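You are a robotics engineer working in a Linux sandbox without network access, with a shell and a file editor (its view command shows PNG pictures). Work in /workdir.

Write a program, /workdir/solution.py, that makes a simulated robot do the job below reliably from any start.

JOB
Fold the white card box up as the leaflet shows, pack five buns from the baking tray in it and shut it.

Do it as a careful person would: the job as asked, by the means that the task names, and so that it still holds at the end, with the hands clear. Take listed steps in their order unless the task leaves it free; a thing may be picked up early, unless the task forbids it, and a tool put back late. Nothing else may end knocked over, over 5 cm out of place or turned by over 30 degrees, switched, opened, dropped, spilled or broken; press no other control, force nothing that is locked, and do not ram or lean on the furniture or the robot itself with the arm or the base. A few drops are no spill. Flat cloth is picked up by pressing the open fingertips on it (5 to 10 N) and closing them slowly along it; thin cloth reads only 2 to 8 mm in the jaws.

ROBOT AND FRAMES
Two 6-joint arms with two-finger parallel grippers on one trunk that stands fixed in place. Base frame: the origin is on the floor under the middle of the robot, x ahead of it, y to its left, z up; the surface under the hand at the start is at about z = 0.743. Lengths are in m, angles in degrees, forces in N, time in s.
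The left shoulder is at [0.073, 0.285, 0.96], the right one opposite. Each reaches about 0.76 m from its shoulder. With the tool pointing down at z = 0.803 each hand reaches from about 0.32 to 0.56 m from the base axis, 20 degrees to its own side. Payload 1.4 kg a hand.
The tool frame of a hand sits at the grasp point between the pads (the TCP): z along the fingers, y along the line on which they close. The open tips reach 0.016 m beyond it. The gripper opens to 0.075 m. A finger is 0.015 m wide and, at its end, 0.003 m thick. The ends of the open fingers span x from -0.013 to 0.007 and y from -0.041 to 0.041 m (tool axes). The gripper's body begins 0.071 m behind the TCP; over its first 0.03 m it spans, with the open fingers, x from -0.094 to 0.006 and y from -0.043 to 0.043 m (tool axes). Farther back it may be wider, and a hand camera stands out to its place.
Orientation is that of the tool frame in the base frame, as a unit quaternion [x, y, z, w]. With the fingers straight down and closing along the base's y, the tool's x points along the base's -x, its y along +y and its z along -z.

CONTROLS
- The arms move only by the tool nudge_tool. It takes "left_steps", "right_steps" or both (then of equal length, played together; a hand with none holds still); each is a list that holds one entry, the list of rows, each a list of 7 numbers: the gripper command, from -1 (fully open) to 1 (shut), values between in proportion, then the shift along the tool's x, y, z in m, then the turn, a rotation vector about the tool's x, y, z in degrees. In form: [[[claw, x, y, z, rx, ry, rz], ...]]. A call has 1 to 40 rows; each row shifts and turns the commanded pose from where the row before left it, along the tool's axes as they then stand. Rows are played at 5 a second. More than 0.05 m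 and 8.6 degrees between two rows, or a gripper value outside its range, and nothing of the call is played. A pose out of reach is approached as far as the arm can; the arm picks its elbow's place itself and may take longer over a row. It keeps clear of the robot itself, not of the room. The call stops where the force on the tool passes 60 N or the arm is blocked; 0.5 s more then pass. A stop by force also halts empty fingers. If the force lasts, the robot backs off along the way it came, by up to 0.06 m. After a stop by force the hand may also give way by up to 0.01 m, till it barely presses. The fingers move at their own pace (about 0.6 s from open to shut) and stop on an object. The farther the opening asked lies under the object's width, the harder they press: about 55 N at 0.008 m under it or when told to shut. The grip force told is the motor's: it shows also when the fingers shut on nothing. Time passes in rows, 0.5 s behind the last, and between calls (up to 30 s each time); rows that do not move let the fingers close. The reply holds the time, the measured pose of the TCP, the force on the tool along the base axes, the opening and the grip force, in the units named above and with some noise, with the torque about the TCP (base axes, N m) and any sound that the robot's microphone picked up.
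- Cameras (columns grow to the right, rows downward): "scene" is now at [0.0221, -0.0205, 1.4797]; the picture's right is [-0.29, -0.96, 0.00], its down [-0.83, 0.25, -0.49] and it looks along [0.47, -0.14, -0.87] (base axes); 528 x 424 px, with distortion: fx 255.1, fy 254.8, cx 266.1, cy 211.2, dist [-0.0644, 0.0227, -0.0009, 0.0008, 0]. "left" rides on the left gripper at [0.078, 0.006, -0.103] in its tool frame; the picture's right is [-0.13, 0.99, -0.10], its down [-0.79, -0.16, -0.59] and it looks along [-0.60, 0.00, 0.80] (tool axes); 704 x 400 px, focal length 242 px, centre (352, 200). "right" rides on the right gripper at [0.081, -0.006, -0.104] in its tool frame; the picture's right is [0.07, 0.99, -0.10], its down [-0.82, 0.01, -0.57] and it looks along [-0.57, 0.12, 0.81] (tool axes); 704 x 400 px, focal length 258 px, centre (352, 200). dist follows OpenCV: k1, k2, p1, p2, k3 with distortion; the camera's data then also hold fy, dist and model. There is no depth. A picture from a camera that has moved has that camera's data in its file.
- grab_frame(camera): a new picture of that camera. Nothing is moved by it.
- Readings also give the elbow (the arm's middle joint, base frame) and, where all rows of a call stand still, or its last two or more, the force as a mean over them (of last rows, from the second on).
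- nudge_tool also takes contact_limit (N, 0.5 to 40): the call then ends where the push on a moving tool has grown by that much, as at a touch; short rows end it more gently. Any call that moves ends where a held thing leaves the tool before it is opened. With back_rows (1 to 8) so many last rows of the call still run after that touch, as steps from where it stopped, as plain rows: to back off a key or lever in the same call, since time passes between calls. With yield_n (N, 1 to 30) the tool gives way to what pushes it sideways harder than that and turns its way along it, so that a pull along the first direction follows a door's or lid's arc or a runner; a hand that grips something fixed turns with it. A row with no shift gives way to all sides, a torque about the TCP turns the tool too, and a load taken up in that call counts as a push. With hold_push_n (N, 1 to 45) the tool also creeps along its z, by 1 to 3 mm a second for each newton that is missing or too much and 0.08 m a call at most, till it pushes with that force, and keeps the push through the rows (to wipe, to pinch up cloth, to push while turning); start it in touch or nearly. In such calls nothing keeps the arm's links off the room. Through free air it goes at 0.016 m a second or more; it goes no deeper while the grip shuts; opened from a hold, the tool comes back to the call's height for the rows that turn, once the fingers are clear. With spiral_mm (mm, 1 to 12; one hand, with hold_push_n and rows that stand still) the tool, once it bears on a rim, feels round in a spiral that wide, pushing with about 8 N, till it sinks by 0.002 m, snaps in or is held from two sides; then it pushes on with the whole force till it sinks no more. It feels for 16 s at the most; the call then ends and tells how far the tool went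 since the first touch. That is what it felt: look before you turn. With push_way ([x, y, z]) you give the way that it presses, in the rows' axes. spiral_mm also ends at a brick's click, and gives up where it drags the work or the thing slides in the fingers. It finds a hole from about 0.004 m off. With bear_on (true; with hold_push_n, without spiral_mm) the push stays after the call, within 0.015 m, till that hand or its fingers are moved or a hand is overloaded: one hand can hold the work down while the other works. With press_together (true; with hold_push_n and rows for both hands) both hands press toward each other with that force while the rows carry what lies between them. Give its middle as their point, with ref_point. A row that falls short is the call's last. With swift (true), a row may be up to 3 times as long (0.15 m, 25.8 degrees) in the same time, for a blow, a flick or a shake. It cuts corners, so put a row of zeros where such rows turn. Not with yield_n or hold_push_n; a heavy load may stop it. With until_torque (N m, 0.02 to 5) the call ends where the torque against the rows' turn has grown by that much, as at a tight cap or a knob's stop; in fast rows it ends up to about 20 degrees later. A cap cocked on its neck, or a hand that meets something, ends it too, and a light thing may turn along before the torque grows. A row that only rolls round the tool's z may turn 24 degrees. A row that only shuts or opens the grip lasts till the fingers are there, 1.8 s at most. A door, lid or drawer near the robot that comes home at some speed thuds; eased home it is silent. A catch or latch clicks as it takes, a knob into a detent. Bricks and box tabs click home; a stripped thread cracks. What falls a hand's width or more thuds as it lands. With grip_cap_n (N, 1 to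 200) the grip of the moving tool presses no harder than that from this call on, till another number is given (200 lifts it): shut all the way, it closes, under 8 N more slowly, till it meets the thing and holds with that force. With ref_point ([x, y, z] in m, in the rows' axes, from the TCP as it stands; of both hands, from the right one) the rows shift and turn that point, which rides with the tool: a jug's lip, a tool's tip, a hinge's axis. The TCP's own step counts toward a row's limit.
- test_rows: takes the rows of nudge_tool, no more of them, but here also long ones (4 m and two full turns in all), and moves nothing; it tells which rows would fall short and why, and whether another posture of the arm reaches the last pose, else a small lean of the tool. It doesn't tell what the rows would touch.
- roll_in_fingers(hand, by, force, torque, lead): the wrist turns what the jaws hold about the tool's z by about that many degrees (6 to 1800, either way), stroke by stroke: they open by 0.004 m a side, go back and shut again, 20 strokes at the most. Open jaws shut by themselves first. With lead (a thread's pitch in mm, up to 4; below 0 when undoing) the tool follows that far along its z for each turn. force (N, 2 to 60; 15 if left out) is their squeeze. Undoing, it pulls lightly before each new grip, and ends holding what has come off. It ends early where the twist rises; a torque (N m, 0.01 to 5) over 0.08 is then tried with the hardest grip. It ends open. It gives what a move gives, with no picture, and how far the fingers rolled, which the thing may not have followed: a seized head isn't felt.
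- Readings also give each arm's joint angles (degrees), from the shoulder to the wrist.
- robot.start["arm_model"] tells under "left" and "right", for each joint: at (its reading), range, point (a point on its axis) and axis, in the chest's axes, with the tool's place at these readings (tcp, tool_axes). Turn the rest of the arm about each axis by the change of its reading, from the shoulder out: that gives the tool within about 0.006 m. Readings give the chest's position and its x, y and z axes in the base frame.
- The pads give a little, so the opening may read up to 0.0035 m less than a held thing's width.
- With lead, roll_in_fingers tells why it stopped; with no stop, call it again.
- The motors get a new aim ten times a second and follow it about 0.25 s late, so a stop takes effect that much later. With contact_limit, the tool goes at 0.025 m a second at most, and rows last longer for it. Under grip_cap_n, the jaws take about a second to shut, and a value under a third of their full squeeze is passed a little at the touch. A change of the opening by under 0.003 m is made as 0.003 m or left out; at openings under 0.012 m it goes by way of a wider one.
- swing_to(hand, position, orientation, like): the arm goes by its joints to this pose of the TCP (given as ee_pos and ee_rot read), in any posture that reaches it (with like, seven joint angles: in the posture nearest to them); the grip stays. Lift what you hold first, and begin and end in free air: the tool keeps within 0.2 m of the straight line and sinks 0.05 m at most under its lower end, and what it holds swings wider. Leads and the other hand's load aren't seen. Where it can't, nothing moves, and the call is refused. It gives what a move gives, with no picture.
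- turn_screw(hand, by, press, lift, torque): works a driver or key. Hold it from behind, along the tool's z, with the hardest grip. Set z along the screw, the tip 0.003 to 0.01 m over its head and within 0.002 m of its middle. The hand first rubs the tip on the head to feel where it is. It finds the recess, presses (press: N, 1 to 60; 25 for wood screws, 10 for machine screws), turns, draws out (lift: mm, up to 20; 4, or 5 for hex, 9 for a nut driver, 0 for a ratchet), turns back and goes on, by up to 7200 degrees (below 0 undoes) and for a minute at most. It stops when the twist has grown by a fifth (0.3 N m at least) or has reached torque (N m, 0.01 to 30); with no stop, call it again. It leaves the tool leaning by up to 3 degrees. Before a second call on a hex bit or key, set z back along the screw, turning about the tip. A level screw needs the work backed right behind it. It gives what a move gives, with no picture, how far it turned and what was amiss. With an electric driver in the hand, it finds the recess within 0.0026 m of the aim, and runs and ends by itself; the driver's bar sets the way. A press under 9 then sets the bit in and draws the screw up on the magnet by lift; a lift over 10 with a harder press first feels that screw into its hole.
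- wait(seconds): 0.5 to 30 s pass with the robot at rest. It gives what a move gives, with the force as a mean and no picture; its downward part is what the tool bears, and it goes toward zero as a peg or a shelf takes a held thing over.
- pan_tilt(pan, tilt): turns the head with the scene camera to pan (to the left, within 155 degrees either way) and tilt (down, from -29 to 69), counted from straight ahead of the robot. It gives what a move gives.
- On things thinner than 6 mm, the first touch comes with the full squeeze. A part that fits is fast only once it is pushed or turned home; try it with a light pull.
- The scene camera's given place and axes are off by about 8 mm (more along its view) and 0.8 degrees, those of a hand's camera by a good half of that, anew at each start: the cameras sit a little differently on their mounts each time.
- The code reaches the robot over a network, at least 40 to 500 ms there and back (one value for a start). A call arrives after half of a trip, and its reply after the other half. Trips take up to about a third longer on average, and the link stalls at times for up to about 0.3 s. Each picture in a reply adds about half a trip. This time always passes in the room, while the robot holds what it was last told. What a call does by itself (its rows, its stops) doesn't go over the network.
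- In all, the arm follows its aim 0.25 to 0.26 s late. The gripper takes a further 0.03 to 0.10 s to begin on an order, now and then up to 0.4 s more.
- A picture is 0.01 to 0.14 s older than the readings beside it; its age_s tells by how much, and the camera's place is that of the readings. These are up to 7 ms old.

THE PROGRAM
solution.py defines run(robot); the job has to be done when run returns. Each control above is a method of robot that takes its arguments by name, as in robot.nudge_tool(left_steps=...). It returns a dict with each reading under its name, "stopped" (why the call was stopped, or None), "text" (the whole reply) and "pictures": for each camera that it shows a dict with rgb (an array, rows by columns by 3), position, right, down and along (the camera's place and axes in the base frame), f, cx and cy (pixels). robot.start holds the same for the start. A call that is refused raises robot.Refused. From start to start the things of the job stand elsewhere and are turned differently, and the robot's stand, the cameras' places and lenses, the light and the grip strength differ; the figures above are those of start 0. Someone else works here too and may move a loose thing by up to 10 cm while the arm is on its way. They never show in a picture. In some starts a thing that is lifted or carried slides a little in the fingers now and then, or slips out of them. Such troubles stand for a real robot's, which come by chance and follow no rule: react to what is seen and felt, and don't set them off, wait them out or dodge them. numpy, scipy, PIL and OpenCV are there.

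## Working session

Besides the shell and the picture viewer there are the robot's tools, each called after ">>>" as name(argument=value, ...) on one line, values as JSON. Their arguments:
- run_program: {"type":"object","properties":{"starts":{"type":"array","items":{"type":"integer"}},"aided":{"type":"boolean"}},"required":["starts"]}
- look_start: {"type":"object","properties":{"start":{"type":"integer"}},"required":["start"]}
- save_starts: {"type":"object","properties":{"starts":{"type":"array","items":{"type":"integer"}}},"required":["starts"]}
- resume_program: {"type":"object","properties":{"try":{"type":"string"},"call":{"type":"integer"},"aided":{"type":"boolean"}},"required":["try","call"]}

Start 0 reads:
t: 0.0
left_ee_pos: [0.2734, 0.0055, 0.9563]
left_ee_rot: [0.002, 1.0, -0.001, 0.003]
left_force: [-0.3, 0.8, 0.7]
left_ft_torque: [-0.01, -0.01, -0.03]
left_gripper_width: 0.0749
left_grasp_force: 0.0
left_joint angles: [48.9, 26.6, 0.0, 77.0, 76.1, 90.2, 48.8]
left_elbow: [0.1508, 0.1959, 1.1959]
right_ee_pos: [0.3115, -0.3188, 0.9556]
right_ee_rot: [-0.003, 1.0, 0.002, 0.002]
right_force: [0.3, -0.4, 0.0]
right_ft_torque: [0.02, 0.01, 0.01]
right_gripper_width: 0.0749
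right_grasp_force: 0.0
right_joint angles: [-3.7, 5.3, 0.0, 104.5, 69.9, 89.8, -4.0]
right_elbow: [0.1042, -0.3028, 1.2231]
chest position: [0.0001, 0.0001, 0.9598]
chest axes: [[1.0, -0.0004, 0.0], [0.0004, 1.0, 0.0], [0.0, 0.0, 1.0]]
head pan, tilt: [-16.7, 60.6]
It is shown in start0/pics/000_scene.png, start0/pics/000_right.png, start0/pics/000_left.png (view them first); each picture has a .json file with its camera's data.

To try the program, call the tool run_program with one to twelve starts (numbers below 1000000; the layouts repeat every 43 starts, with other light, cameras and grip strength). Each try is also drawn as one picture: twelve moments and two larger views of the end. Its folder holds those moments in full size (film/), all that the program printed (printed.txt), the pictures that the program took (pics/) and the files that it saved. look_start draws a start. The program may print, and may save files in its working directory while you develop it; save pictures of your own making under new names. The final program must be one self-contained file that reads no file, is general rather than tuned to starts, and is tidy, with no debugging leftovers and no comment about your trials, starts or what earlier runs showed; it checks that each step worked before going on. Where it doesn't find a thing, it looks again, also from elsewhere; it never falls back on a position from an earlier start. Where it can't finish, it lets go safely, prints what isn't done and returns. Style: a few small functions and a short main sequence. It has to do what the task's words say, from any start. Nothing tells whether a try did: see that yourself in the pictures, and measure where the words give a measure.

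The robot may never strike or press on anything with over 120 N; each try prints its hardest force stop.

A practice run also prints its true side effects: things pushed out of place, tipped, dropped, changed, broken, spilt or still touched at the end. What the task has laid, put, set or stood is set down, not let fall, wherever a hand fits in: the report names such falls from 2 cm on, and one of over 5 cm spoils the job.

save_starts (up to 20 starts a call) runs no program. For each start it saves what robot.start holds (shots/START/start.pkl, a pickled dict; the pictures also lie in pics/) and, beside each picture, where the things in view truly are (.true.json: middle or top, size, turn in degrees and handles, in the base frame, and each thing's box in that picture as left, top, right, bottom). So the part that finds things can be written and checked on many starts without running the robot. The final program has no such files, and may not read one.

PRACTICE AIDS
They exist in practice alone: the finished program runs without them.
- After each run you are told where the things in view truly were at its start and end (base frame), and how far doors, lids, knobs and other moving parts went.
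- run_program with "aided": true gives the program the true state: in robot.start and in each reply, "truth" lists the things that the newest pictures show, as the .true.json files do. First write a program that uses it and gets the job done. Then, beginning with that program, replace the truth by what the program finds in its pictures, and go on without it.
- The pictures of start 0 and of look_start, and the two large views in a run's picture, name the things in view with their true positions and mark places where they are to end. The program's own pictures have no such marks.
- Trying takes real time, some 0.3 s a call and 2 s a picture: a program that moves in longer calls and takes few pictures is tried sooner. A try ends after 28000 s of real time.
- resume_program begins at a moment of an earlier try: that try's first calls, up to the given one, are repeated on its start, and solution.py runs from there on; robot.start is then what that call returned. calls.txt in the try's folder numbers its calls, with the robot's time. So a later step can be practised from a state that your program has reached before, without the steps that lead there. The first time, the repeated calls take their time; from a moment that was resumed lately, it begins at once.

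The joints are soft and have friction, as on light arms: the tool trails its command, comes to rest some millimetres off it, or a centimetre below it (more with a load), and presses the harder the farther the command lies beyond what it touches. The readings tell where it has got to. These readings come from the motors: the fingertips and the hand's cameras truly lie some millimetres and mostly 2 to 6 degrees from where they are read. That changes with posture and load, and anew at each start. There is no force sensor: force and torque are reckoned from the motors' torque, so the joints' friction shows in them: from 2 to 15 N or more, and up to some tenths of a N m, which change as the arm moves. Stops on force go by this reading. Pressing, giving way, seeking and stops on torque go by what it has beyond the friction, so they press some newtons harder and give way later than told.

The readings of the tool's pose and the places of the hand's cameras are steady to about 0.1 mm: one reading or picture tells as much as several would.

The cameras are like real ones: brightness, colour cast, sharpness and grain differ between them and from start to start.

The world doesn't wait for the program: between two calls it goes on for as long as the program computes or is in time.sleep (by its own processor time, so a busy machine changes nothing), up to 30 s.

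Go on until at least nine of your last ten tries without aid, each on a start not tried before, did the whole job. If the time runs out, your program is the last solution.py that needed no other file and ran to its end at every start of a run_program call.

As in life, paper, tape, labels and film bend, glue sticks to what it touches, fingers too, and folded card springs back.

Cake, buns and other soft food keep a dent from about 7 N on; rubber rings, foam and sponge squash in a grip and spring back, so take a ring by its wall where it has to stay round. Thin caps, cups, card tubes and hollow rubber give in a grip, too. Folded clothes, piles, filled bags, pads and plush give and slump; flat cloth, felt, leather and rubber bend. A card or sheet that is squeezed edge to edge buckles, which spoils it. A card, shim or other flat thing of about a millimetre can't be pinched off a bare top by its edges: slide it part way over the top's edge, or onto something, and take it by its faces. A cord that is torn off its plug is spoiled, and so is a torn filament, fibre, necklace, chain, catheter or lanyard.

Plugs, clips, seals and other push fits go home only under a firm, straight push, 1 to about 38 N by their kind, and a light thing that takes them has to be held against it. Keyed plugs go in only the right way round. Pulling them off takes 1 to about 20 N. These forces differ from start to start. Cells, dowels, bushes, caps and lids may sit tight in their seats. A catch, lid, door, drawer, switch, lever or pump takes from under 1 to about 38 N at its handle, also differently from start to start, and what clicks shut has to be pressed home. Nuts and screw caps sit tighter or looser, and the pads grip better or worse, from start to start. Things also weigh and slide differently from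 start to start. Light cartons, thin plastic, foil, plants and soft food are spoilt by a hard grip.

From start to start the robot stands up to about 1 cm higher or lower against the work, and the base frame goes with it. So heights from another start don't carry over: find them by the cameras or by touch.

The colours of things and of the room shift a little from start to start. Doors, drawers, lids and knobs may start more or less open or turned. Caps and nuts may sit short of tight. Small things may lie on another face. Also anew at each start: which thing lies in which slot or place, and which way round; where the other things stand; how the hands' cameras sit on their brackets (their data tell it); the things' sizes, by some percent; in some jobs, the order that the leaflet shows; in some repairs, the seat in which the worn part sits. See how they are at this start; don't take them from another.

```bash
cd /workdir && ls -laR . | head -50 && cat start0/pics/*.json
```

```text
.:
total 16
drwxr-xr-x  4 agent agent 4096 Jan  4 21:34 .
drwxr-xr-x 22 root  root  4096 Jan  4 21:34 ..
drwxr-xr-x  2 agent agent 4096 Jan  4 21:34 pics
drwxr-xr-x  3 agent agent 4096 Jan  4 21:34 start0

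./pics:
total 8
drwxr-xr-x 2 agent agent 4096 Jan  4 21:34 .
drwxr-xr-x 4 agent agent 4096 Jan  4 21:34 ..

./start0:
total 12
drwxr-xr-x 3 agent agent 4096 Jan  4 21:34 .
drwxr-xr-x 4 agent agent 4096 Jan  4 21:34 ..
drwxr-xr-x 2 agent agent 4096 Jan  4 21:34 pics

./start0/pics:
total 1140
drwxr-xr-x 2 agent agent   4096 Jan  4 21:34 .
drwxr-xr-x 3 agent agent   4096 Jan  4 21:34 ..
-rw-r--r-- 1 agent agent    198 Jan  1  1970 000_left.json
-rw-r--r-- 1 agent agent 379109 Jan  1  1970 000_left.png
-rw-r--r-- 1 agent agent    197 Jan  1  1970 000_right.json
-rw-r--r-- 1 agent agent 411993 Jan  1  1970 000_right.png
-rw-r--r-- 1 agent agent    279 Jan  1  1970 000_scene.json
-rw-r--r-- 1 agent agent 351328 Jan  1  1970 000_scene.png
{"position": [0.1946, 0.0125, 1.0592], "right": [0.1331, 0.9863, 0.0971], "down": [0.7868, -0.1648, 0.5948], "along": [0.6027, -0.0027, -0.798], "f": 242.2, "cx": 352.0, "cy": 200.0, "age_s": 0.043}{"position": [0.2293, -0.324, 1.0598], "right": [-0.0805, 0.9919, 0.098], "down": [0.8175, 0.0094, 0.5758], "along": [0.5703, 0.1265, -0.8116], "f": 258.2, "cx": 352.0, "cy": 200.0, "age_s": 0.038}{"position": [0.0221, -0.0205, 1.4797], "right": [-0.2885, -0.9575, 0.0], "down": [-0.8341, 0.2513, -0.4911], "along": [0.4702, -0.1417, -0.8711], "f": 255.1, "cx": 266.1, "cy": 211.2, "fy": 254.8, "dist": [-0.0644, 0.0227, -0.0009, 0.0008, 0], "model": "radial", "age_s": 0.018}
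```

View /workdir/start0/pics/000_scene.png

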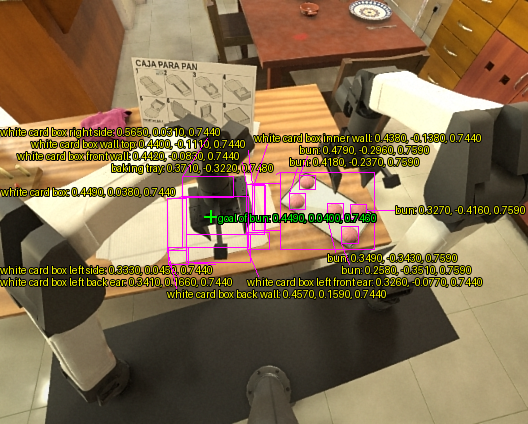

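View /workdir/start0/pics/000_right.png

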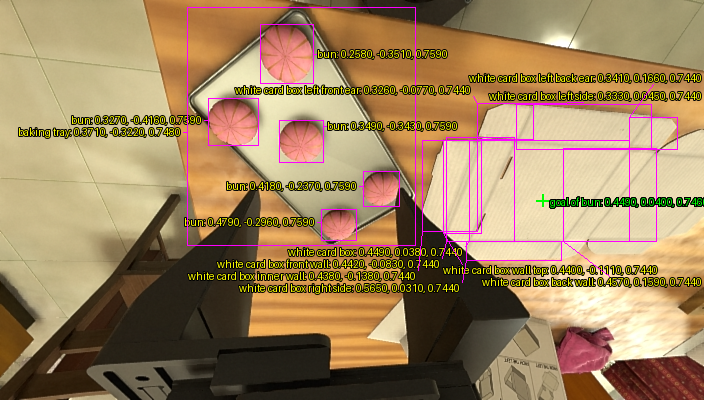

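View /workdir/start0/pics/000_left.png

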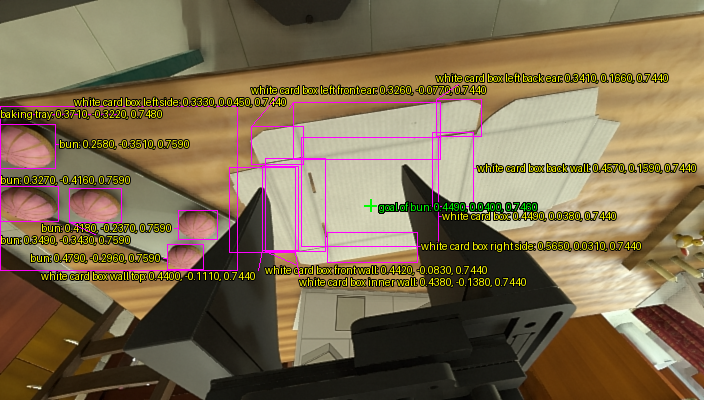

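>>> save_starts(starts=[0,1,2,3,4,5,6,7,8,9,10,11,12,13,14,15,16,17,18,19])

```text
shots/0: start.pkl, pics/000_scene.true.json, pics/000_right.true.json, pics/000_left.true.json
shots/1: start.pkl, pics/000_scene.true.json, pics/000_right.true.json, pics/000_left.true.json
shots/2: start.pkl, pics/000_scene.true.json, pics/000_right.true.json, pics/000_left.true.json
shots/3: start.pkl, pics/000_scene.true.json, pics/000_right.true.json, pics/000_left.true.json
shots/4: start.pkl, pics/000_scene.true.json, pics/000_right.true.json, pics/000_left.true.json
shots/5: start.pkl, pics/000_scene.true.json, pics/000_right.true.json, pics/000_left.true.json
shots/6: start.pkl, pics/000_scene.true.json, pics/000_right.true.json, pics/000_left.true.json
shots/7: start.pkl, pics/000_scene.true.json, pics/000_right.true.json, pics/000_left.true.json
shots/8: start.pkl, pics/000_scene.true.json, pics/000_right.true.json, pics/000_left.true.json
shots/9: start.pkl, pics/000_scene.true.json, pics/000_right.true.json, pics/000_left.true.json
shots/10: start.pkl, pics/000_scene.true.json, pics/000_right.true.json, pics/000_left.true.json
shots/11: start.pkl, pics/000_scene.true.json, pics/000_right.true.json, pics/000_left.true.json
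shots/12: start.pkl, pics/000_scene.true.json, pics/000_right.true.json, pics/000_left.true.json
shots/13: start.pkl, pics/000_scene.true.json, pics/000_right.true.json, pics/000_left.true.json
shots/14: start.pkl, pics/000_scene.true.json, pics/000_right.true.json, pics/000_left.true.json
shots/15: start.pkl, pics/000_scene.true.json, pics/000_right.true.json, pics/000_left.true.json
shots/16: start.pkl, pics/000_scene.true.json, pics/000_right.true.json, pics/000_left.true.json
shots/17: start.pkl, pics/000_scene.true.json, pics/000_right.true.json, pics/000_left.true.json
shots/18: start.pkl, pics/000_scene.true.json, pics/000_right.true.json, pics/000_left.true.json
shots/19: start.pkl, pics/000_scene.true.json, pics/000_right.true.json, pics/000_left.true.json
```

```bash
cd /workdir && nproc && free -g && python3 -c "import cv2,scipy,numpy;print(cv2.__version__,scipy.__version__,numpy.__version__)"; pip list 2>/dev/null | head -80; ls -R shots | head -40
```

```text
2
               total        used        free      shared  buff/cache   available
Mem:               3           0           3           0           0           3
Swap:              0           0           0
4.12.0 1.16.1 2.3.5
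shots:
0
1
10
11
12
13
14
15
16
17
18
19
2
3
4
5
6
7
8
9

shots/0:
pics
start.pkl

shots/0/pics:
000_left.json
000_left.png
000_left.true.json
000_right.json
000_right.png
000_right.true.json
000_scene.json
000_scene.png
000_scene.true.json

shots/1:
pics
start.pkl
```

```bash
cd /workdir && cat shots/0/pics/000_scene.true.json; echo; cat shots/0/pics/000_left.true.json; python3 -c "
import pickle
s=pickle.load(open('shots/0/start.pkl','rb'))
for k,v in s.items():
    if k!='pictures': print(k,v)
print({k:list(v.keys()) for k,v in s['pictures'].items()})
"
```

```text
{"time_s": 0.0, "things": [{"name": "white card box", "centre": [0.449, 0.038, 0.744], "size": [0.183, 0.193, 0.003], "yaw": -4.0, "tilt": 0, "foot_top_z": [0.743, 0.746], "box": [182, 196, 248, 247]}, {"name": "bun", "centre": [0.418, -0.237, 0.759], "size": [0.048, 0.05, 0.025], "yaw": -158.0, "tilt": 0, "foot_top_z": [0.747, 0.772], "box": [289, 193, 305, 209]}, {"name": "white card box inside", "top": [0.449, 0.04, 0.746], "size": [0.156, 0.156], "yaw": -4.0}, {"name": "bun", "centre": [0.327, -0.416, 0.759], "size": [0.048, 0.05, 0.025], "yaw": 102.0, "tilt": 0, "foot_top_z": [0.747, 0.772], "box": [350, 204, 366, 218]}, {"name": "bun", "centre": [0.479, -0.296, 0.759], "size": [0.048, 0.05, 0.025], "yaw": 156.0, "tilt": 0, "foot_top_z": [0.747, 0.772], "box": [299, 175, 315, 189]}, {"name": "bun", "centre": [0.349, -0.343, 0.759], "size": [0.048, 0.05, 0.025], "yaw": -112.0, "tilt": 0, "foot_top_z": [0.747, 0.772], "box": [327, 203, 343, 218]}, {"name": "bun", "centre": [0.258, -0.351, 0.759], "size": [0.048, 0.05, 0.025], "yaw": -38.0, "tilt": 0, "foot_top_z": [0.747, 0.772], "box": [341, 226, 358, 243]}, {"name": "baking tray", "centre": [0.371, -0.322, 0.748], "size": [0.16, 0.275, 0.009], "yaw":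 125.0, "tilt": 0, "foot_top_z": [0.743, 0.752], "box": [280, 172, 374, 249]}, {"name": "white card box left side", "centre": [0.333, 0.045, 0.744], "moves": "turns", "axis": [0.06, 1.0, 0.0], "pivot": [0.358, 0.044, 0.744], "now": 0.0, "shut_open": [90.0, 0.0], "box": [186, 234, 250, 262]}, {"name": "white card box left front ear", "centre": [0.326, -0.077, 0.744], "handles": [[0.334, -0.1, 0.744]], "moves": "turns", "axis": [-1.0, 0.06, 0.0], "pivot": [0.327, -0.048, 0.744], "now": -0.0, "shut_open": [90.0, 0.0], "box": [247, 232, 269, 249]}, {"name": "white card box left back ear", "centre": [0.341, 0.166, 0.744], "handles": [[0.352, 0.186, 0.744]], "moves": "turns", "axis": [1.0, -0.06, 0.0], "pivot": [0.338, 0.139, 0.744], "now": 0.0, "shut_open": [90.0, 0.0], "box": [168, 247, 188, 264]}, {"name": "white card box front wall", "centre": [0.442, -0.083, 0.744], "moves": "turns", "axis": [-1.0, 0.06, 0.0], "pivot": [0.443, -0.058, 0.744], "now": -0.0, "shut_open": [90.0, 0.0], "box": [246, 184, 264, 234]}, {"name": "white card box wall top", "centre": [0.44, -0.111, 0.744], "moves": "turns", "axis": [-1.0, 0.06, 0.0], "pivot": [0.44, -0.107, 0.744], "now": -0.0, "shut_open": [90.0, 0.0], "box": [252, 185, 265, 230]}, {"name": "white card box inner wall", "centre": [0.438, -0.138, 0.744], "handles": [[0.437, -0.154, 0.744]], "moves": "turns", "axis": [-1.0, 0.06, 0.0], "pivot": [0.44, -0.114, 0.744], "now": 0.0, "shut_open": [90.0, 0.0], "box": [254, 183, 280, 230]}, {"name": "white card box back wall", "centre": [0.457, 0.159, 0.744], "moves": "turns", "axis": [1.0, -0.06, 0.0], "pivot": [0.455, 0.135, 0.744], "now": -0.0, "shut_open": [90.0, 0.0], "box": [167, 198, 186, 250]}, {"name": "white card box right side", "centre": [0.565, 0.031, 0.744], "moves": "turns", "axis":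 [-0.06, -1.0, 0.0], "pivot": [0.54, 0.033, 0.744], "now": 0.0, "shut_open": [90.0, 0.0], "box": [182, 176, 233, 197]}]}
{"time_s": 0.0, "things": [{"name": "white card box", "centre": [0.449, 0.038, 0.744], "size": [0.183, 0.193, 0.003], "yaw": -4.0, "tilt": 0, "foot_top_z": [0.743, 0.746], "box": [301, 137, 438, 246]}, {"name": "bun", "centre": [0.418, -0.237, 0.759], "size": [0.048, 0.05, 0.025], "yaw": -158.0, "tilt": 0, "foot_top_z": [0.747, 0.772], "box": [178, 210, 217, 239]}, {"name": "white card box inside", "top": [0.449, 0.04, 0.746], "size": [0.156, 0.156], "yaw": -4.0}, {"name": "bun", "centre": [0.327, -0.416, 0.759], "size": [0.048, 0.05, 0.025], "yaw": 102.0, "tilt": 0, "foot_top_z": [0.747, 0.772], "box": [0, 186, 58, 221]}, {"name": "bun", "centre": [0.479, -0.296, 0.759], "size": [0.048, 0.05, 0.025], "yaw": 156.0, "tilt": 0, "foot_top_z": [0.747, 0.772], "box": [167, 244, 203, 269]}, {"name": "bun", "centre": [0.349, -0.343, 0.759], "size": [0.048, 0.05, 0.025], "yaw": -112.0, "tilt": 0, "foot_top_z": [0.747, 0.772], "box": [69, 188, 121, 222]}, {"name": "bun", "centre": [0.258, -0.351, 0.759], "size": [0.048, 0.05, 0.025], "yaw": -38.0, "tilt": 0, "foot_top_z": [0.747, 0.772], "box": [0, 124, 55, 168]}, {"name": "baking tray", "centre": [0.371, -0.322, 0.748], "size": [0.16, 0.275, 0.009], "yaw": 125.0, "tilt": 0, "foot_top_z": [0.743, 0.752], "box": [0, 106, 237, 270]}, {"name": "white card box left side", "centre": [0.333, 0.045, 0.744], "moves": "turns", "axis": [0.06, 1.0, 0.0], "pivot": [0.358, 0.044, 0.744], "now": 0.0, "shut_open": [90.0, 0.0], "box": [293, 102, 440, 159]}, {"name": "white card box left front ear", "centre": [0.326, -0.077, 0.744], "handles": [[0.334, -0.1, 0.744]], "moves": "turns", "axis": [-1.0, 0.06, 0.0], "pivot": [0.327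, -0.048, 0.744], "now": -0.0, "shut_open": [90.0, 0.0], "box": [251, 126, 303, 164]}, {"name": "white card box left back ear", "centre": [0.341, 0.166, 0.744], "handles": [[0.352, 0.186, 0.744]], "moves": "turns", "axis": [1.0, -0.06, 0.0], "pivot": [0.338, 0.139, 0.744], "now": 0.0, "shut_open": [90.0, 0.0], "box": [436, 99, 481, 136]}, {"name": "white card box front wall", "centre": [0.442, -0.083, 0.744], "moves": "turns", "axis": [-1.0, 0.06, 0.0], "pivot": [0.443, -0.058, 0.744], "now": -0.0, "shut_open": [90.0, 0.0], "box": [265, 158, 325, 251]}, {"name": "white card box wall top", "centre": [0.44, -0.111, 0.744], "moves": "turns", "axis": [-1.0, 0.06, 0.0], "pivot": [0.44, -0.107, 0.744], "now": -0.0, "shut_open": [90.0, 0.0], "box": [262, 166, 298, 250]}, {"name": "white card box inner wall", "centre": [0.438, -0.138, 0.744], "handles": [[0.437, -0.154, 0.744]], "moves": "turns", "axis": [-1.0, 0.06, 0.0], "pivot": [0.44, -0.114, 0.744], "now": 0.0, "shut_open": [90.0, 0.0], "box": [229, 167, 295, 252]}, {"name": "white card box back wall", "centre": [0.457, 0.159, 0.744], "moves": "turns", "axis": [1.0, -0.06, 0.0], "pivot": [0.455, 0.135, 0.744], "now": -0.0, "shut_open": [90.0, 0.0], "box": [432, 132, 473, 206]}, {"name": "white card box right side", "centre": [0.565, 0.031, 0.744], "moves": "turns", "axis": [-0.06, -1.0, 0.0], "pivot": [0.54, 0.033, 0.744], "now": 0.0, "shut_open": [90.0, 0.0], "box": [327, 232, 417, 262]}]}stopped None
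text t: 0.0
left_ee_pos: [0.2734, 0.0055, 0.9563]
left_ee_rot: [0.002, 1.0, -0.001, 0.003]
left_force: [-0.3, 0.8, 0.7]
left_ft_torque: [-0.01, -0.01, -0.03]
left_gripper_width: 0.0749
left_grasp_force: 0.0
left_joint angles: [48.9, 26.6, 0.0, 77.0, 76.1, 90.2, 48.8]
left_elbow: [0.1508, 0.1959, 1.1959]
right_ee_pos: [0.3115, -0.3188, 0.9556]
right_ee_rot: [-0.003, 1.0, 0.002, 0.002]
right_force: [0.3, -0.4, 0.0]
right_ft_torque: [0.02, 0.01, 0.01]
right_gripper_width: 0.0749
right_grasp_force: 0.0
right_joint angles: [-3.7, 5.3, 0.0, 104.5, 69.9, 89.8, -4.0]
right_elbow: [0.1042, -0.3028, 1.2231]
chest position: [0.0001, 0.0001, 0.9598]
chest axes: [[1.0, -0.0004, 0.0], [0.0004, 1.0, 0.0], [0.0, 0.0, 1.0]]
head pan, tilt: [-16.7, 60.6]
t 0.0
left_ee_pos [0.2734, 0.0055, 0.9563]
left_ee_rot [0.002, 1.0, -0.001, 0.003]
left_force [-0.3, 0.8, 0.7]
left_ft_torque [-0.01, -0.01, -0.03]
left_gripper_width 0.0749
left_grasp_force 0.0
left_joint angles [48.9, 26.6, 0.0, 77.0, 76.1, 90.2, 48.8]
left_elbow [0.1508, 0.1959, 1.1959]
right_ee_pos [0.3115, -0.3188, 0.9556]
right_ee_rot [-0.003, 1.0, 0.002, 0.002]
right_force [0.3, -0.4, 0.0]
right_ft_torque [0.02, 0.01, 0.01]
right_gripper_width 0.0749
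right_grasp_force 0.0
right_joint angles [-3.7, 5.3, 0.0, 104.5, 69.9, 89.8, -4.0]
right_elbow [0.1042, -0.3028, 1.2231]
chest position [0.0001, 0.0001, 0.9598]
chest axes [[1.0, -0.0004, 0.0], [0.0004, 1.0, 0.0], [0.0, 0.0, 1.0]]
head pan, tilt [-16.7, 60.6]
arm_model {'left': {'at': [48.92, 26.58, 0.0, 77.03, 76.14, 90.17, 48.77], 'range': [[-148.0, 173.0], [-88.0, 118.0], [0.0, 0.0], [2.0, 175.0], [-88.0, 88.0], [2.0, 178.0], [-118.0, 118.0]], 'point': [[0.06, 0.3, -0.0409], [0.0731, 0.2849, 0.0], [0.0731, 0.2849, 0.0], [0.1507, 0.1959, 0.2361], [0.3165, 0.0057, 0.2368], [0.3427, -0.0243, 0.1629], [0.3169, 0.0054, 0.1275]], 'axis': [[0.0, 0.0, -1.0], [0.7538, 0.6571, 0.0], [0.0, 0.0, 0.0], [0.7538, 0.6571, 0.0], [0.7538, 0.6571, 0.0], [0.6571, -0.7538, 0.0044], [-0.0051, 0.0014, 1.0]], 'slides': [False, False, False, False, False, False, False], 'tcp': [0.2736, 0.0054, -0.0038], 'tool_axes': [[-1.0, 0.0026, -0.0051], [0.0026, 1.0, -0.0013], [0.0051, -0.0014, -1.0]]}, 'right': {'at': [-3.7, 5.31, 0.0, 104.54, 69.94, 89.77, -3.99], 'range': [[-148.0, 173.0], [-88.0, 118.0], [0.0, 0.0], [2.0, 175.0], [-88.0, 88.0], [2.0, 178.0], [-118.0, 118.0]], 'point': [[0.06, -0.3, -0.0409], [0.08, -0.3013, 0.0], [0.08, -0.3013, 0.0], [0.1043, -0.3028, 0.2629], [0.3546, -0.319, 0.2361], [0.3943, -0.3216, 0.1623], [0.3551, -0.3189, 0.1268]], 'axis': [[0.0, 0.0, 1.0], [0.0645, 0.9979, 0.0], [0.0, 0.0, 0.0], [0.0645, 0.9979, 0.0], [0.0645, 0.9979, 0.0], [-0.9979, 0.0645, -0.0038], [0.004, 0.0038, -1.0]], 'slides': [False, False, False, False, False, False, False], 'tcp': [0.3116, -0.3187, -0.0044], 'tool_axes': [[-1.0, -0.0051, -0.004], [-0.0052, 1.0, 0.0038], [0.004, 0.0038, -1.0]]}}
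{'scene': ['position', 'right', 'down', 'along', 'f', 'cx', 'cy', 'fy', 'dist', 'model', 'age_s', 'rgb'], 'right': ['position', 'right', 'down', 'along', 'f', 'cx', 'cy', 'age_s', 'rgb'], 'left': ['position', 'right', 'down', 'along', 'f', 'cx', 'cy', 'age_s', 'rgb']}
```

```bash
cd /workdir && mkdir -p v && python3 -c "
import cv2,numpy as np
for k in range(2):
    ims=[cv2.imread(f'shots/{i}/pics/000_scene.png') for i in range(k*9,k*9+9)]
    cv2.imwrite(f'v/m{k}.png',np.vstack([np.hstack(ims[j*3:j*3+3]) for j in range(3)]))
"
```

```text
(no output)
```

View /workdir/v/m0.png

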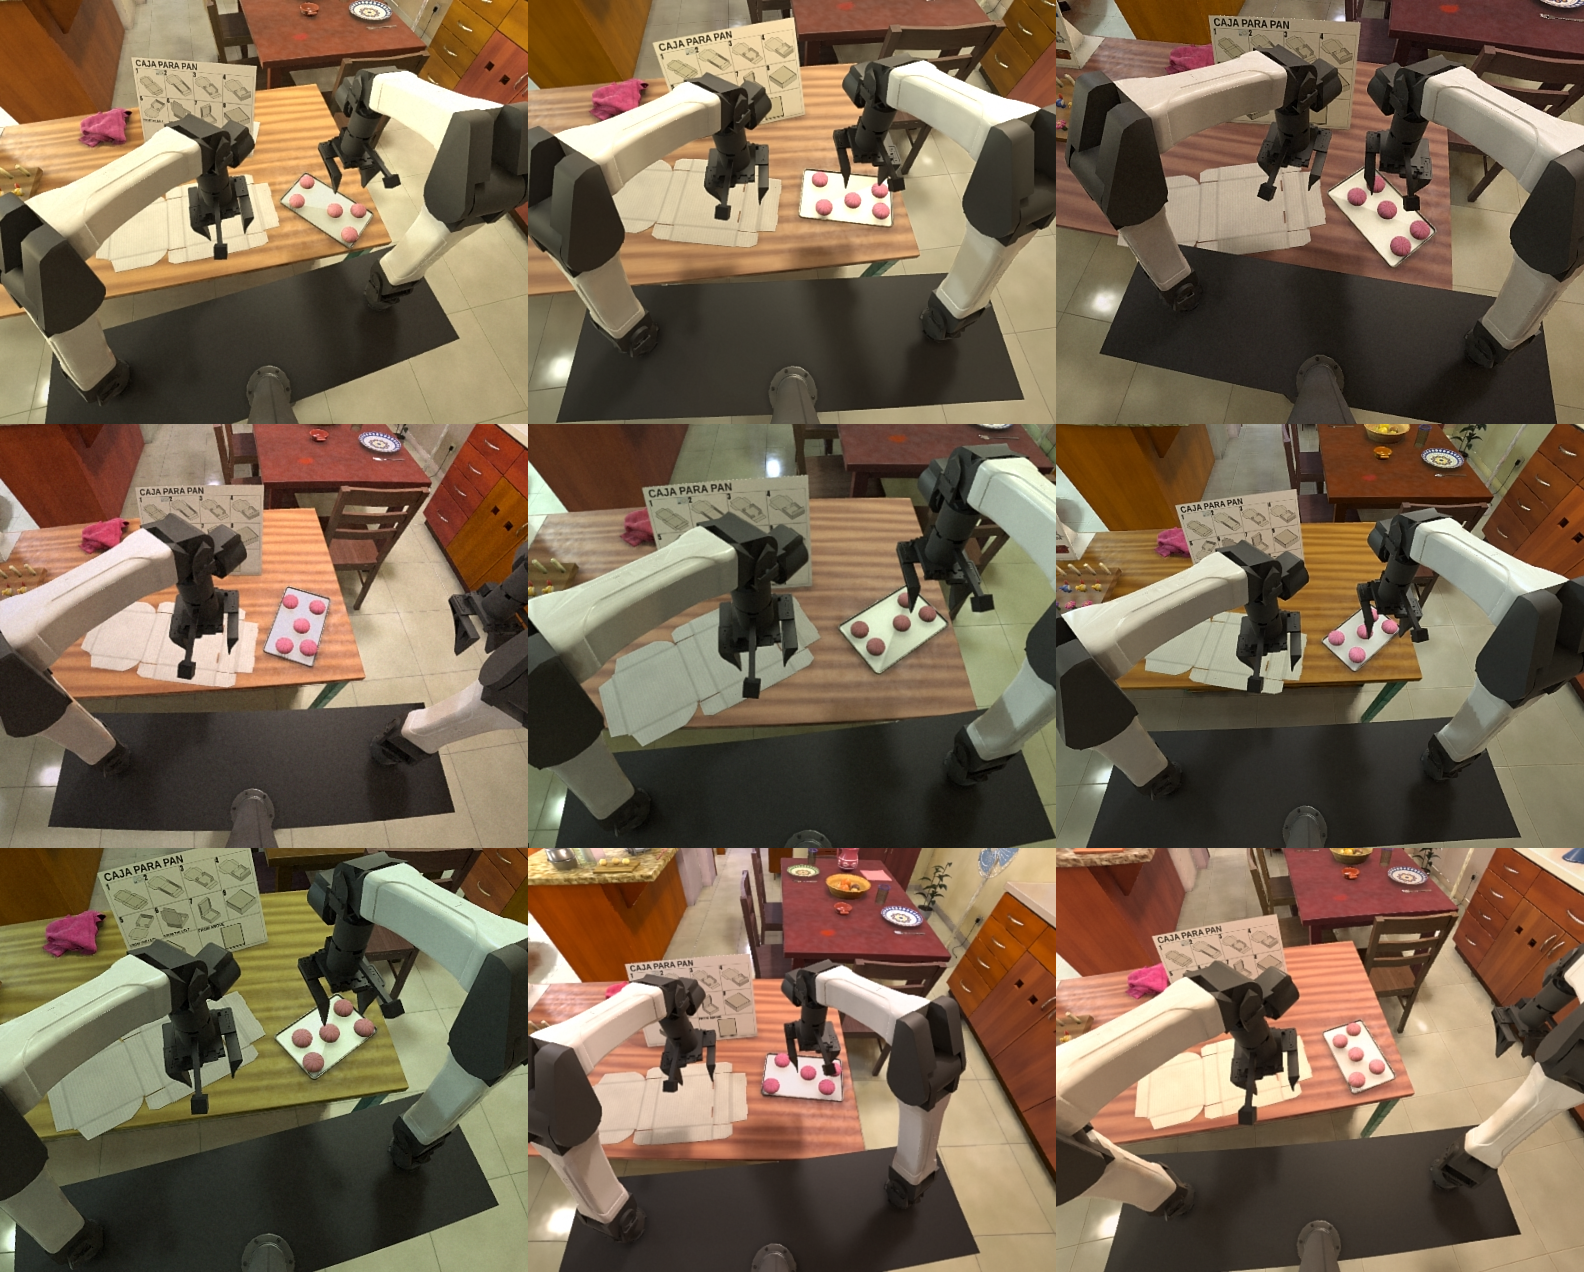

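```bash
cd /workdir && python3 -c "
import json,glob
for i in range(20):
    th={}
    for c in ['scene','left','right']:
        for t in json.load(open(f'shots/{i}/pics/000_{c}.true.json'))['things']:
            th[t['name']]=t
    b=th['white card box'];t=th['baking tray']
    print(i,b['centre'],b['size'],b['yaw'],b['foot_top_z'],'tray',t['centre'],t['size'],t['yaw'],'bun',th['bun']['size'], th['white card box inside']['size'], len(th))
    if i in (2,4,7): print(list(th))
"
python3 - <<'E'
import json
th={}
for i in [4]:
  for c in ['scene','left','right']:
    for t in json.load(open(f'/workdir/shots/{i}/pics/000_{c}.true.json'))['things']:
        th[t['name']]=t
for t in th.values(): t.pop('box',0); print(t)
E
```

```text
0 [0.449, 0.038, 0.744] [0.183, 0.193, 0.003] -4.0 [0.743, 0.746] tray [0.371, -0.322, 0.748] [0.16, 0.275, 0.009] 125.0 bun [0.048, 0.05, 0.025] [0.156, 0.156] 12
1 [0.439, 0.219, 0.732] [0.183, 0.193, 0.003] -8.0 [0.73, 0.733] tray [0.429, -0.183, 0.735] [0.169, 0.274, 0.01] -9.0 bun [0.048, 0.05, 0.025] [0.156, 0.156] 12
2 [0.338, 0.261, 0.738] [0.183, 0.193, 0.003] 18.0 [0.736, 0.739] tray [0.378, -0.099, 0.741] [0.169, 0.281, 0.01] 137.0 bun [0.051, 0.053, 0.024] [0.156, 0.156] 12
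['white card box', 'bun', 'white card box inside', 'baking tray', 'white card box left front ear', 'white card box front wall', 'white card box wall top', 'white card box inner wall', 'white card box left side', 'white card box right front ear', 'white card box right side', 'white card box left back ear']
{'name': 'white card box', 'centre': [0.434, 0.125, 0.733], 'size': [0.183, 0.193, 0.003], 'yaw': 23.0, 'tilt': 0, 'foot_top_z': [0.732, 0.735]}
{'name': 'bun', 'centre': [0.467, -0.398, 0.749], 'size': [0.046, 0.048, 0.026], 'yaw': 145.0, 'tilt': 0, 'foot_top_z': [0.736, 0.762]}
{'name': 'white card box inside', 'top': [0.434, 0.126, 0.735], 'size': [0.156, 0.156], 'yaw': 23.0}
{'name': 'white card box left side', 'centre': [0.327, 0.079, 0.733], 'moves': 'turns', 'axis': [-0.39, 0.92, 0.0], 'pivot': [0.35, 0.089, 0.733], 'now': 0.0, 'shut_open': [90.0, 0.0]}
{'name': 'white card box left front ear', 'centre': [0.376, -0.033, 0.733], 'handles': [[0.394, -0.05, 0.733]], 'moves': 'turns', 'axis': [-0.92, -0.39, 0.0], 'pivot': [0.363, -0.007, 0.733], 'now': -0.0, 'shut_open': [90.0, 0.0]}
{'name': 'white card box left back ear', 'centre': [0.28, 0.19, 0.733], 'handles': [[0.281, 0.213, 0.733]], 'moves': 'turns', 'axis': [0.92, 0.39, 0.0], 'pivot': [0.29, 0.165, 0.733], 'now': 0.0, 'shut_open': [90.0, 0.0]}
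{'name': 'baking tray', 'centre': [0.446, -0.297, 0.737], 'size': [0.173, 0.269, 0.011], 'yaw': -153.0, 'tilt': 0, 'foot_top_z': [0.732, 0.742]}
{'name': 'white card box front wall', 'centre': [0.482, 0.013, 0.733], 'moves': 'turns', 'axis': [-0.92, -0.39, 0.0], 'pivot': [0.472, 0.036, 0.733], 'now': -0.0, 'shut_open': [90.0, 0.0]}
{'name': 'white card box back wall', 'centre': [0.387, 0.236, 0.733], 'moves': 'turns', 'axis': [0.92, 0.39, 0.0], 'pivot': [0.397, 0.214, 0.733], 'now': -0.0, 'shut_open': [90.0, 0.0]}
{'name': 'white card box wall top', 'centre': [0.493, -0.013, 0.733], 'moves': 'turns', 'axis': [-0.92, -0.39, 0.0], 'pivot': [0.491, -0.009, 0.733], 'now': -0.0, 'shut_open': [90.0, 0.0]}
{'name': 'white card box inner wall', 'centre': [0.504, -0.038, 0.733], 'handles': [[0.51, -0.053, 0.733]], 'moves': 'turns', 'axis': [-0.92, -0.39, 0.0], 'pivot': [0.494, -0.015, 0.733], 'now': 0.0, 'shut_open': [90.0, 0.0]}
{'name': 'white card box left lid wing', 'centre': [0.242, 0.304, 0.733], 'handles': [[0.225, 0.309, 0.733]], 'moves': 'turns', 'axis': [-0.39, 0.92, 0.0], 'pivot': [0.261, 0.309, 0.733], 'now': 0.0, 'shut_open': [90.0, 0.0]}Traceback (most recent call last):
  File "<string>", line 9, in <module>
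    print(i,b['centre'],b['size'],b['yaw'],b['foot_top_z'],'tray',t['centre'],t['size'],t['yaw'],'bun',th['bun']['size'], th['white card box inside']['size'], len(th))
                                                                                                                          ~~^^^^^^^^^^^^^^^^^^^^^^^^^
KeyError: 'white card box inside'
```

```bash
cd /workdir && python3 -c "
import cv2,numpy as np
im=cv2.imread('shots/6/pics/000_scene.png')[0:120,85:285]
cv2.imwrite('v/a.png',cv2.resize(im,None,fx=6,fy=6,interpolation=cv2.INTER_CUBIC))
"
```

```text
(no output)
```

View /workdir/v/a.png

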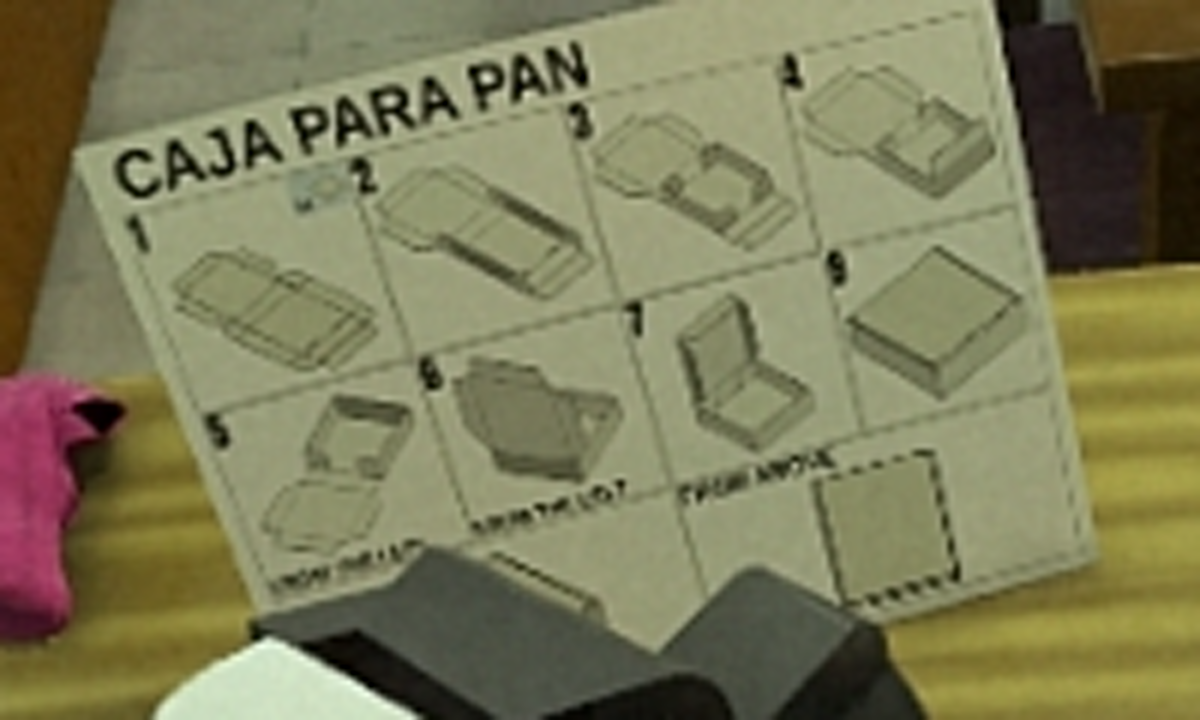

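```bash
cd /workdir && python3 -c "
import json,glob
names=set()
for i in range(20):
    th={}
    for c in ['scene','left','right']:
        for t in json.load(open(f'shots/{i}/pics/000_{c}.true.json'))['things']:
            th[t['name']]=t
    names|=set(th)
    b=th['white card box'];t=th['baking tray']
    print(i,b['centre'],b['size'],b['yaw'],b['foot_top_z'],'tray',t['centre'],t['size'],t['yaw'],'bun',th['bun']['size'], len(th))
print(names)
import pickle
for i in range(20):
    s=pickle.load(open(f'shots/{i}/start.pkl','rb'))
    print(i,s['left_ee_pos'],s['right_ee_pos'],s['chest position'],s['head pan, tilt'],[ (round(p['f']),p['rgb'].shape[:2]) for p in s['pictures'].values()],s['pictures']['scene']['position'])
"

```

```text
0 [0.449, 0.038, 0.744] [0.183, 0.193, 0.003] -4.0 [0.743, 0.746] tray [0.371, -0.322, 0.748] [0.16, 0.275, 0.009] 125.0 bun [0.048, 0.05, 0.025] 12
1 [0.439, 0.219, 0.732] [0.183, 0.193, 0.003] -8.0 [0.73, 0.733] tray [0.429, -0.183, 0.735] [0.169, 0.274, 0.01] -9.0 bun [0.048, 0.05, 0.025] 12
2 [0.338, 0.261, 0.738] [0.183, 0.193, 0.003] 18.0 [0.736, 0.739] tray [0.378, -0.099, 0.741] [0.169, 0.281, 0.01] 137.0 bun [0.051, 0.053, 0.024] 12
3 [0.416, 0.176, 0.737] [0.183, 0.193, 0.003] -8.0 [0.736, 0.739] tray [0.468, -0.168, 0.741] [0.164, 0.273, 0.01] 68.0 bun [0.052, 0.054, 0.025] 12
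4 [0.434, 0.125, 0.733] [0.183, 0.193, 0.003] 23.0 [0.732, 0.735] tray [0.446, -0.297, 0.737] [0.173, 0.269, 0.011] -153.0 bun [0.046, 0.048, 0.026] 12
5 [0.449, 0.182, 0.736] [0.183, 0.193, 0.003] -11.0 [0.735, 0.738] tray [0.482, -0.221, 0.739] [0.159, 0.251, 0.009] 39.0 bun [0.052, 0.055, 0.026] 12
6 [0.484, 0.091, 0.738] [0.183, 0.193, 0.003] 15.0 [0.736, 0.739] tray [0.413, -0.283, 0.741] [0.165, 0.242, 0.01] -157.0 bun [0.051, 0.054, 0.025] 12
7 [0.414, 0.245, 0.733] [0.183, 0.193, 0.003] -1.0 [0.731, 0.734] tray [0.461, -0.153, 0.736] [0.171, 0.273, 0.01] -12.0 bun [0.052, 0.055, 0.026] 12
8 [0.441, 0.195, 0.743] [0.183, 0.193, 0.003] 11.0 [0.741, 0.744] tray [0.467, -0.178, 0.746] [0.161, 0.262, 0.011] 107.0 bun [0.05, 0.053, 0.027] 12
9 [0.345, 0.06, 0.748] [0.183, 0.193, 0.003] 8.0 [0.746, 0.749] tray [0.32, -0.26, 0.751] [0.173, 0.28, 0.011] 81.0 bun [0.051, 0.054, 0.027] 12
10 [0.42, 0.288, 0.738] [0.183, 0.193, 0.003] -35.0 [0.737, 0.74] tray [0.405, -0.091, 0.742] [0.178, 0.263, 0.01] 0.0 bun [0.053, 0.056, 0.025] 12Traceback (most recent call last):
  File "<string>", line 10, in <module>
    b=th['white card box'];t=th['baking tray']
                             ~~^^^^^^^^^^^^^^^
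KeyError: 'baking tray'
```

```bash
cd /workdir && cat > stats.py <<'E'
import json,glob,os,pickle
names=set()
ids=sorted(int(d) for d in os.listdir('shots'))
for i in ids:
    th={};nb=set()
    for c in ['scene','left','right']:
        for t in json.load(open(f'shots/{i}/pics/000_{c}.true.json'))['things']:
            th[t['name']]=t
            if t['name']=='bun': nb.add(tuple(t['centre']))
    names|=set(th)
    b=th.get('white card box',{});t=th.get('baking tray',{})
    s=pickle.load(open(f'shots/{i}/start.pkl','rb'))
    print(i,b.get('centre'),b.get('yaw'),'tray',t.get('centre',[])[:2],t.get('yaw'),'bun',th['bun']['size'],len(nb),'L',[round(x,2) for x in s['left_ee_pos']],'R',[round(x,2) for x in s['right_ee_pos'][:2]],s['chest position'][2],[ round(p['f']) for p in s['pictures'].values()])
print(names)
E
python3 stats.py
```

```text
0 [0.449, 0.038, 0.744] -4.0 tray [0.371, -0.322] 125.0 bun [0.048, 0.05, 0.025] 5 L [0.27, 0.01, 0.96] R [0.31, -0.32] 0.9598 [255, 258, 242]
1 [0.439, 0.219, 0.732] -8.0 tray [0.429, -0.183] -9.0 bun [0.048, 0.05, 0.025] 5 L [0.32, 0.09, 0.94] R [0.36, -0.17] 0.9601 [285, 287, 245]
2 [0.338, 0.261, 0.738] 18.0 tray [0.378, -0.099] 137.0 bun [0.051, 0.053, 0.024] 5 L [0.31, 0.12, 0.95] R [0.32, -0.09] 0.9601 [292, 292, 257]
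3 [0.416, 0.176, 0.737] -8.0 tray [0.468, -0.168] 68.0 bun [0.052, 0.054, 0.025] 5 L [0.26, 0.08, 1.0] R [0.23, -0.49] 0.9601 [265, 262, 252]
4 [0.434, 0.125, 0.733] 23.0 tray [0.446, -0.297] -153.0 bun [0.046, 0.048, 0.026] 5 L [0.27, 0.04, 0.97] R [0.33, -0.27] 0.96 [315, 258, 274]
5 [0.449, 0.182, 0.736] -11.0 tray [0.482, -0.221] 39.0 bun [0.052, 0.055, 0.026] 5 L [0.27, 0.05, 0.98] R [0.34, -0.2] 0.9601 [251, 232, 244]
6 [0.484, 0.091, 0.738] 15.0 tray [0.413, -0.283] -157.0 bun [0.051, 0.054, 0.025] 5 L [0.27, 0.03, 0.95] R [0.31, -0.24] 0.96 [320, 255, 284]
7 [0.414, 0.245, 0.733] -1.0 tray [0.461, -0.153] -12.0 bun [0.052, 0.055, 0.026] 5 L [0.36, 0.15, 0.94] R [0.37, -0.14] 0.9599 [253, 294, 282]
8 [0.441, 0.195, 0.743] 11.0 tray [0.467, -0.178] 107.0 bun [0.05, 0.053, 0.027] 5 L [0.26, 0.08, 1.0] R [0.31, -0.55] 0.96 [248, 278, 248]
9 [0.345, 0.06, 0.748] 8.0 tray [0.32, -0.26] 81.0 bun [0.051, 0.054, 0.027] 5 L [0.27, 0.01, 0.96] R [0.27, -0.29] 0.9602 [290, 241, 242]
10 [0.42, 0.288, 0.738] -35.0 tray [0.405, -0.091] 0.0 bun [0.053, 0.056, 0.025] 5 L [0.3, 0.15, 0.99] R [0.32, -0.11] 0.9601 [246, 270, 249]
11 [0.469, 0.291, 0.748] 7.0 tray [] None bun [0.048, 0.051, 0.027] 5 L [0.35, 0.19, 0.96] R [0.27, -0.46] 0.96 [267, 233, 282]
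12 [0.513, 0.114, 0.745] 1.0 tray [0.459, -0.329] -104.0 bun [0.053, 0.056, 0.027] 5 L [0.27, 0.02, 0.96] R [0.24, -0.6] 0.9601 [305, 232, 275]
13 [0.37, 0.163, 0.739] -11.0 tray [0.42, -0.19] 107.0 bun [0.054, 0.056, 0.028] 5 L [0.27, 0.03, 0.95] R [0.33, -0.21] 0.96 [319, 284, 241]
14 [0.291, 0.188, 0.741] -2.0 tray [0.335, -0.219] 157.0 bun [0.049, 0.052, 0.026] 5 L [0.27, 0.03, 0.95] R [0.34, -0.27] 0.9599 [292, 264, 261]
15 [0.338, 0.195, 0.743] 2.0 tray [0.383, -0.169] -68.0 bun [0.048, 0.051, 0.024] 5 L [0.27, 0.06, 0.95] R [0.33, -0.22] 0.96 [297, 257, 271]
16 [0.357, 0.246, 0.732] -9.0 tray [0.386, -0.093] -86.0 bun [0.048, 0.05, 0.025] 5 L [0.31, 0.12, 0.94] R [0.31, -0.11] 0.9601 [238, 244, 261]
17 [0.428, 0.292, 0.749] -8.0 tray [] None bun [0.049, 0.051, 0.025] 5 L [0.35, 0.18, 0.96] R [0.26, -0.47] 0.9601 [315, 278, 255]
18 [0.494, 0.04, 0.751] -24.0 tray [] None bun [0.053, 0.056, 0.025] 5 L [0.27, 0.02, 0.96] R [0.19, -0.52] 0.9601 [267, 257, 293]
19 [0.448, 0.194, 0.734] -9.0 tray [0.441, -0.152] -60.0 bun [0.047, 0.05, 0.026] 5 L [0.27, 0.07, 1.0] R [0.35, -0.23] 0.9602 [277, 280, 233]
{'white card box right front ear', 'baking tray', 'white card box back wall', 'white card box', 'white card box inner wall', 'white card box left front ear', 'white card box left lid wing', 'white card box wall top', 'white card box left back ear', 'bun', 'white card box left side', 'white card box inside', 'white card box right side', 'white card box front wall'}
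```

>>> save_starts(starts=[20,21,22,23,24,25,26,27,28,29,30,31,32,33,34,35,36,37,38,39])

```text
shots/20: start.pkl, pics/000_scene.true.json, pics/000_right.true.json, pics/000_left.true.json
shots/21: start.pkl, pics/000_scene.true.json, pics/000_right.true.json, pics/000_left.true.json
shots/22: start.pkl, pics/000_scene.true.json, pics/000_right.true.json, pics/000_left.true.json
shots/23: start.pkl, pics/000_scene.true.json, pics/000_right.true.json, pics/000_left.true.json
shots/24: start.pkl, pics/000_scene.true.json, pics/000_right.true.json, pics/000_left.true.json
shots/25: start.pkl, pics/000_scene.true.json, pics/000_right.true.json, pics/000_left.true.json
shots/26: start.pkl, pics/000_scene.true.json, pics/000_right.true.json, pics/000_left.true.json
shots/27: start.pkl, pics/000_scene.true.json, pics/000_right.true.json, pics/000_left.true.json
shots/28: start.pkl, pics/000_scene.true.json, pics/000_right.true.json, pics/000_left.true.json
shots/29: start.pkl, pics/000_scene.true.json, pics/000_right.true.json, pics/000_left.true.json
shots/30: start.pkl, pics/000_scene.true.json, pics/000_right.true.json, pics/000_left.true.json
shots/31: start.pkl, pics/000_scene.true.json, pics/000_right.true.json, pics/000_left.true.json
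shots/32: start.pkl, pics/000_scene.true.json, pics/000_right.true.json, pics/000_left.true.json
shots/33: start.pkl, pics/000_scene.true.json, pics/000_right.true.json, pics/000_left.true.json
shots/34: start.pkl, pics/000_scene.true.json, pics/000_right.true.json, pics/000_left.true.json
shots/35: start.pkl, pics/000_scene.true.json, pics/000_right.true.json, pics/000_left.true.json
shots/36: start.pkl, pics/000_scene.true.json, pics/000_right.true.json, pics/000_left.true.json
shots/37: start.pkl, pics/000_scene.true.json, pics/000_right.true.json, pics/000_left.true.json
shots/38: start.pkl, pics/000_scene.true.json, pics/000_right.true.json, pics/000_left.true.json
shots/39: start.pkl, pics/000_scene.true.json, pics/000_right.true.json, pics/000_left.true.json
```

>>> save_starts(starts=[40,41,42,43,44,45])

```text
shots/40: start.pkl, pics/000_scene.true.json, pics/000_right.true.json, pics/000_left.true.json
shots/41: start.pkl, pics/000_scene.true.json, pics/000_right.true.json, pics/000_left.true.json
shots/42: start.pkl, pics/000_scene.true.json, pics/000_right.true.json, pics/000_left.true.json
shots/43: start.pkl, pics/000_scene.true.json, pics/000_right.true.json, pics/000_left.true.json
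shots/44: start.pkl, pics/000_scene.true.json, pics/000_right.true.json, pics/000_left.true.json
shots/45: start.pkl, pics/000_scene.true.json, pics/000_right.true.json, pics/000_left.true.json
```

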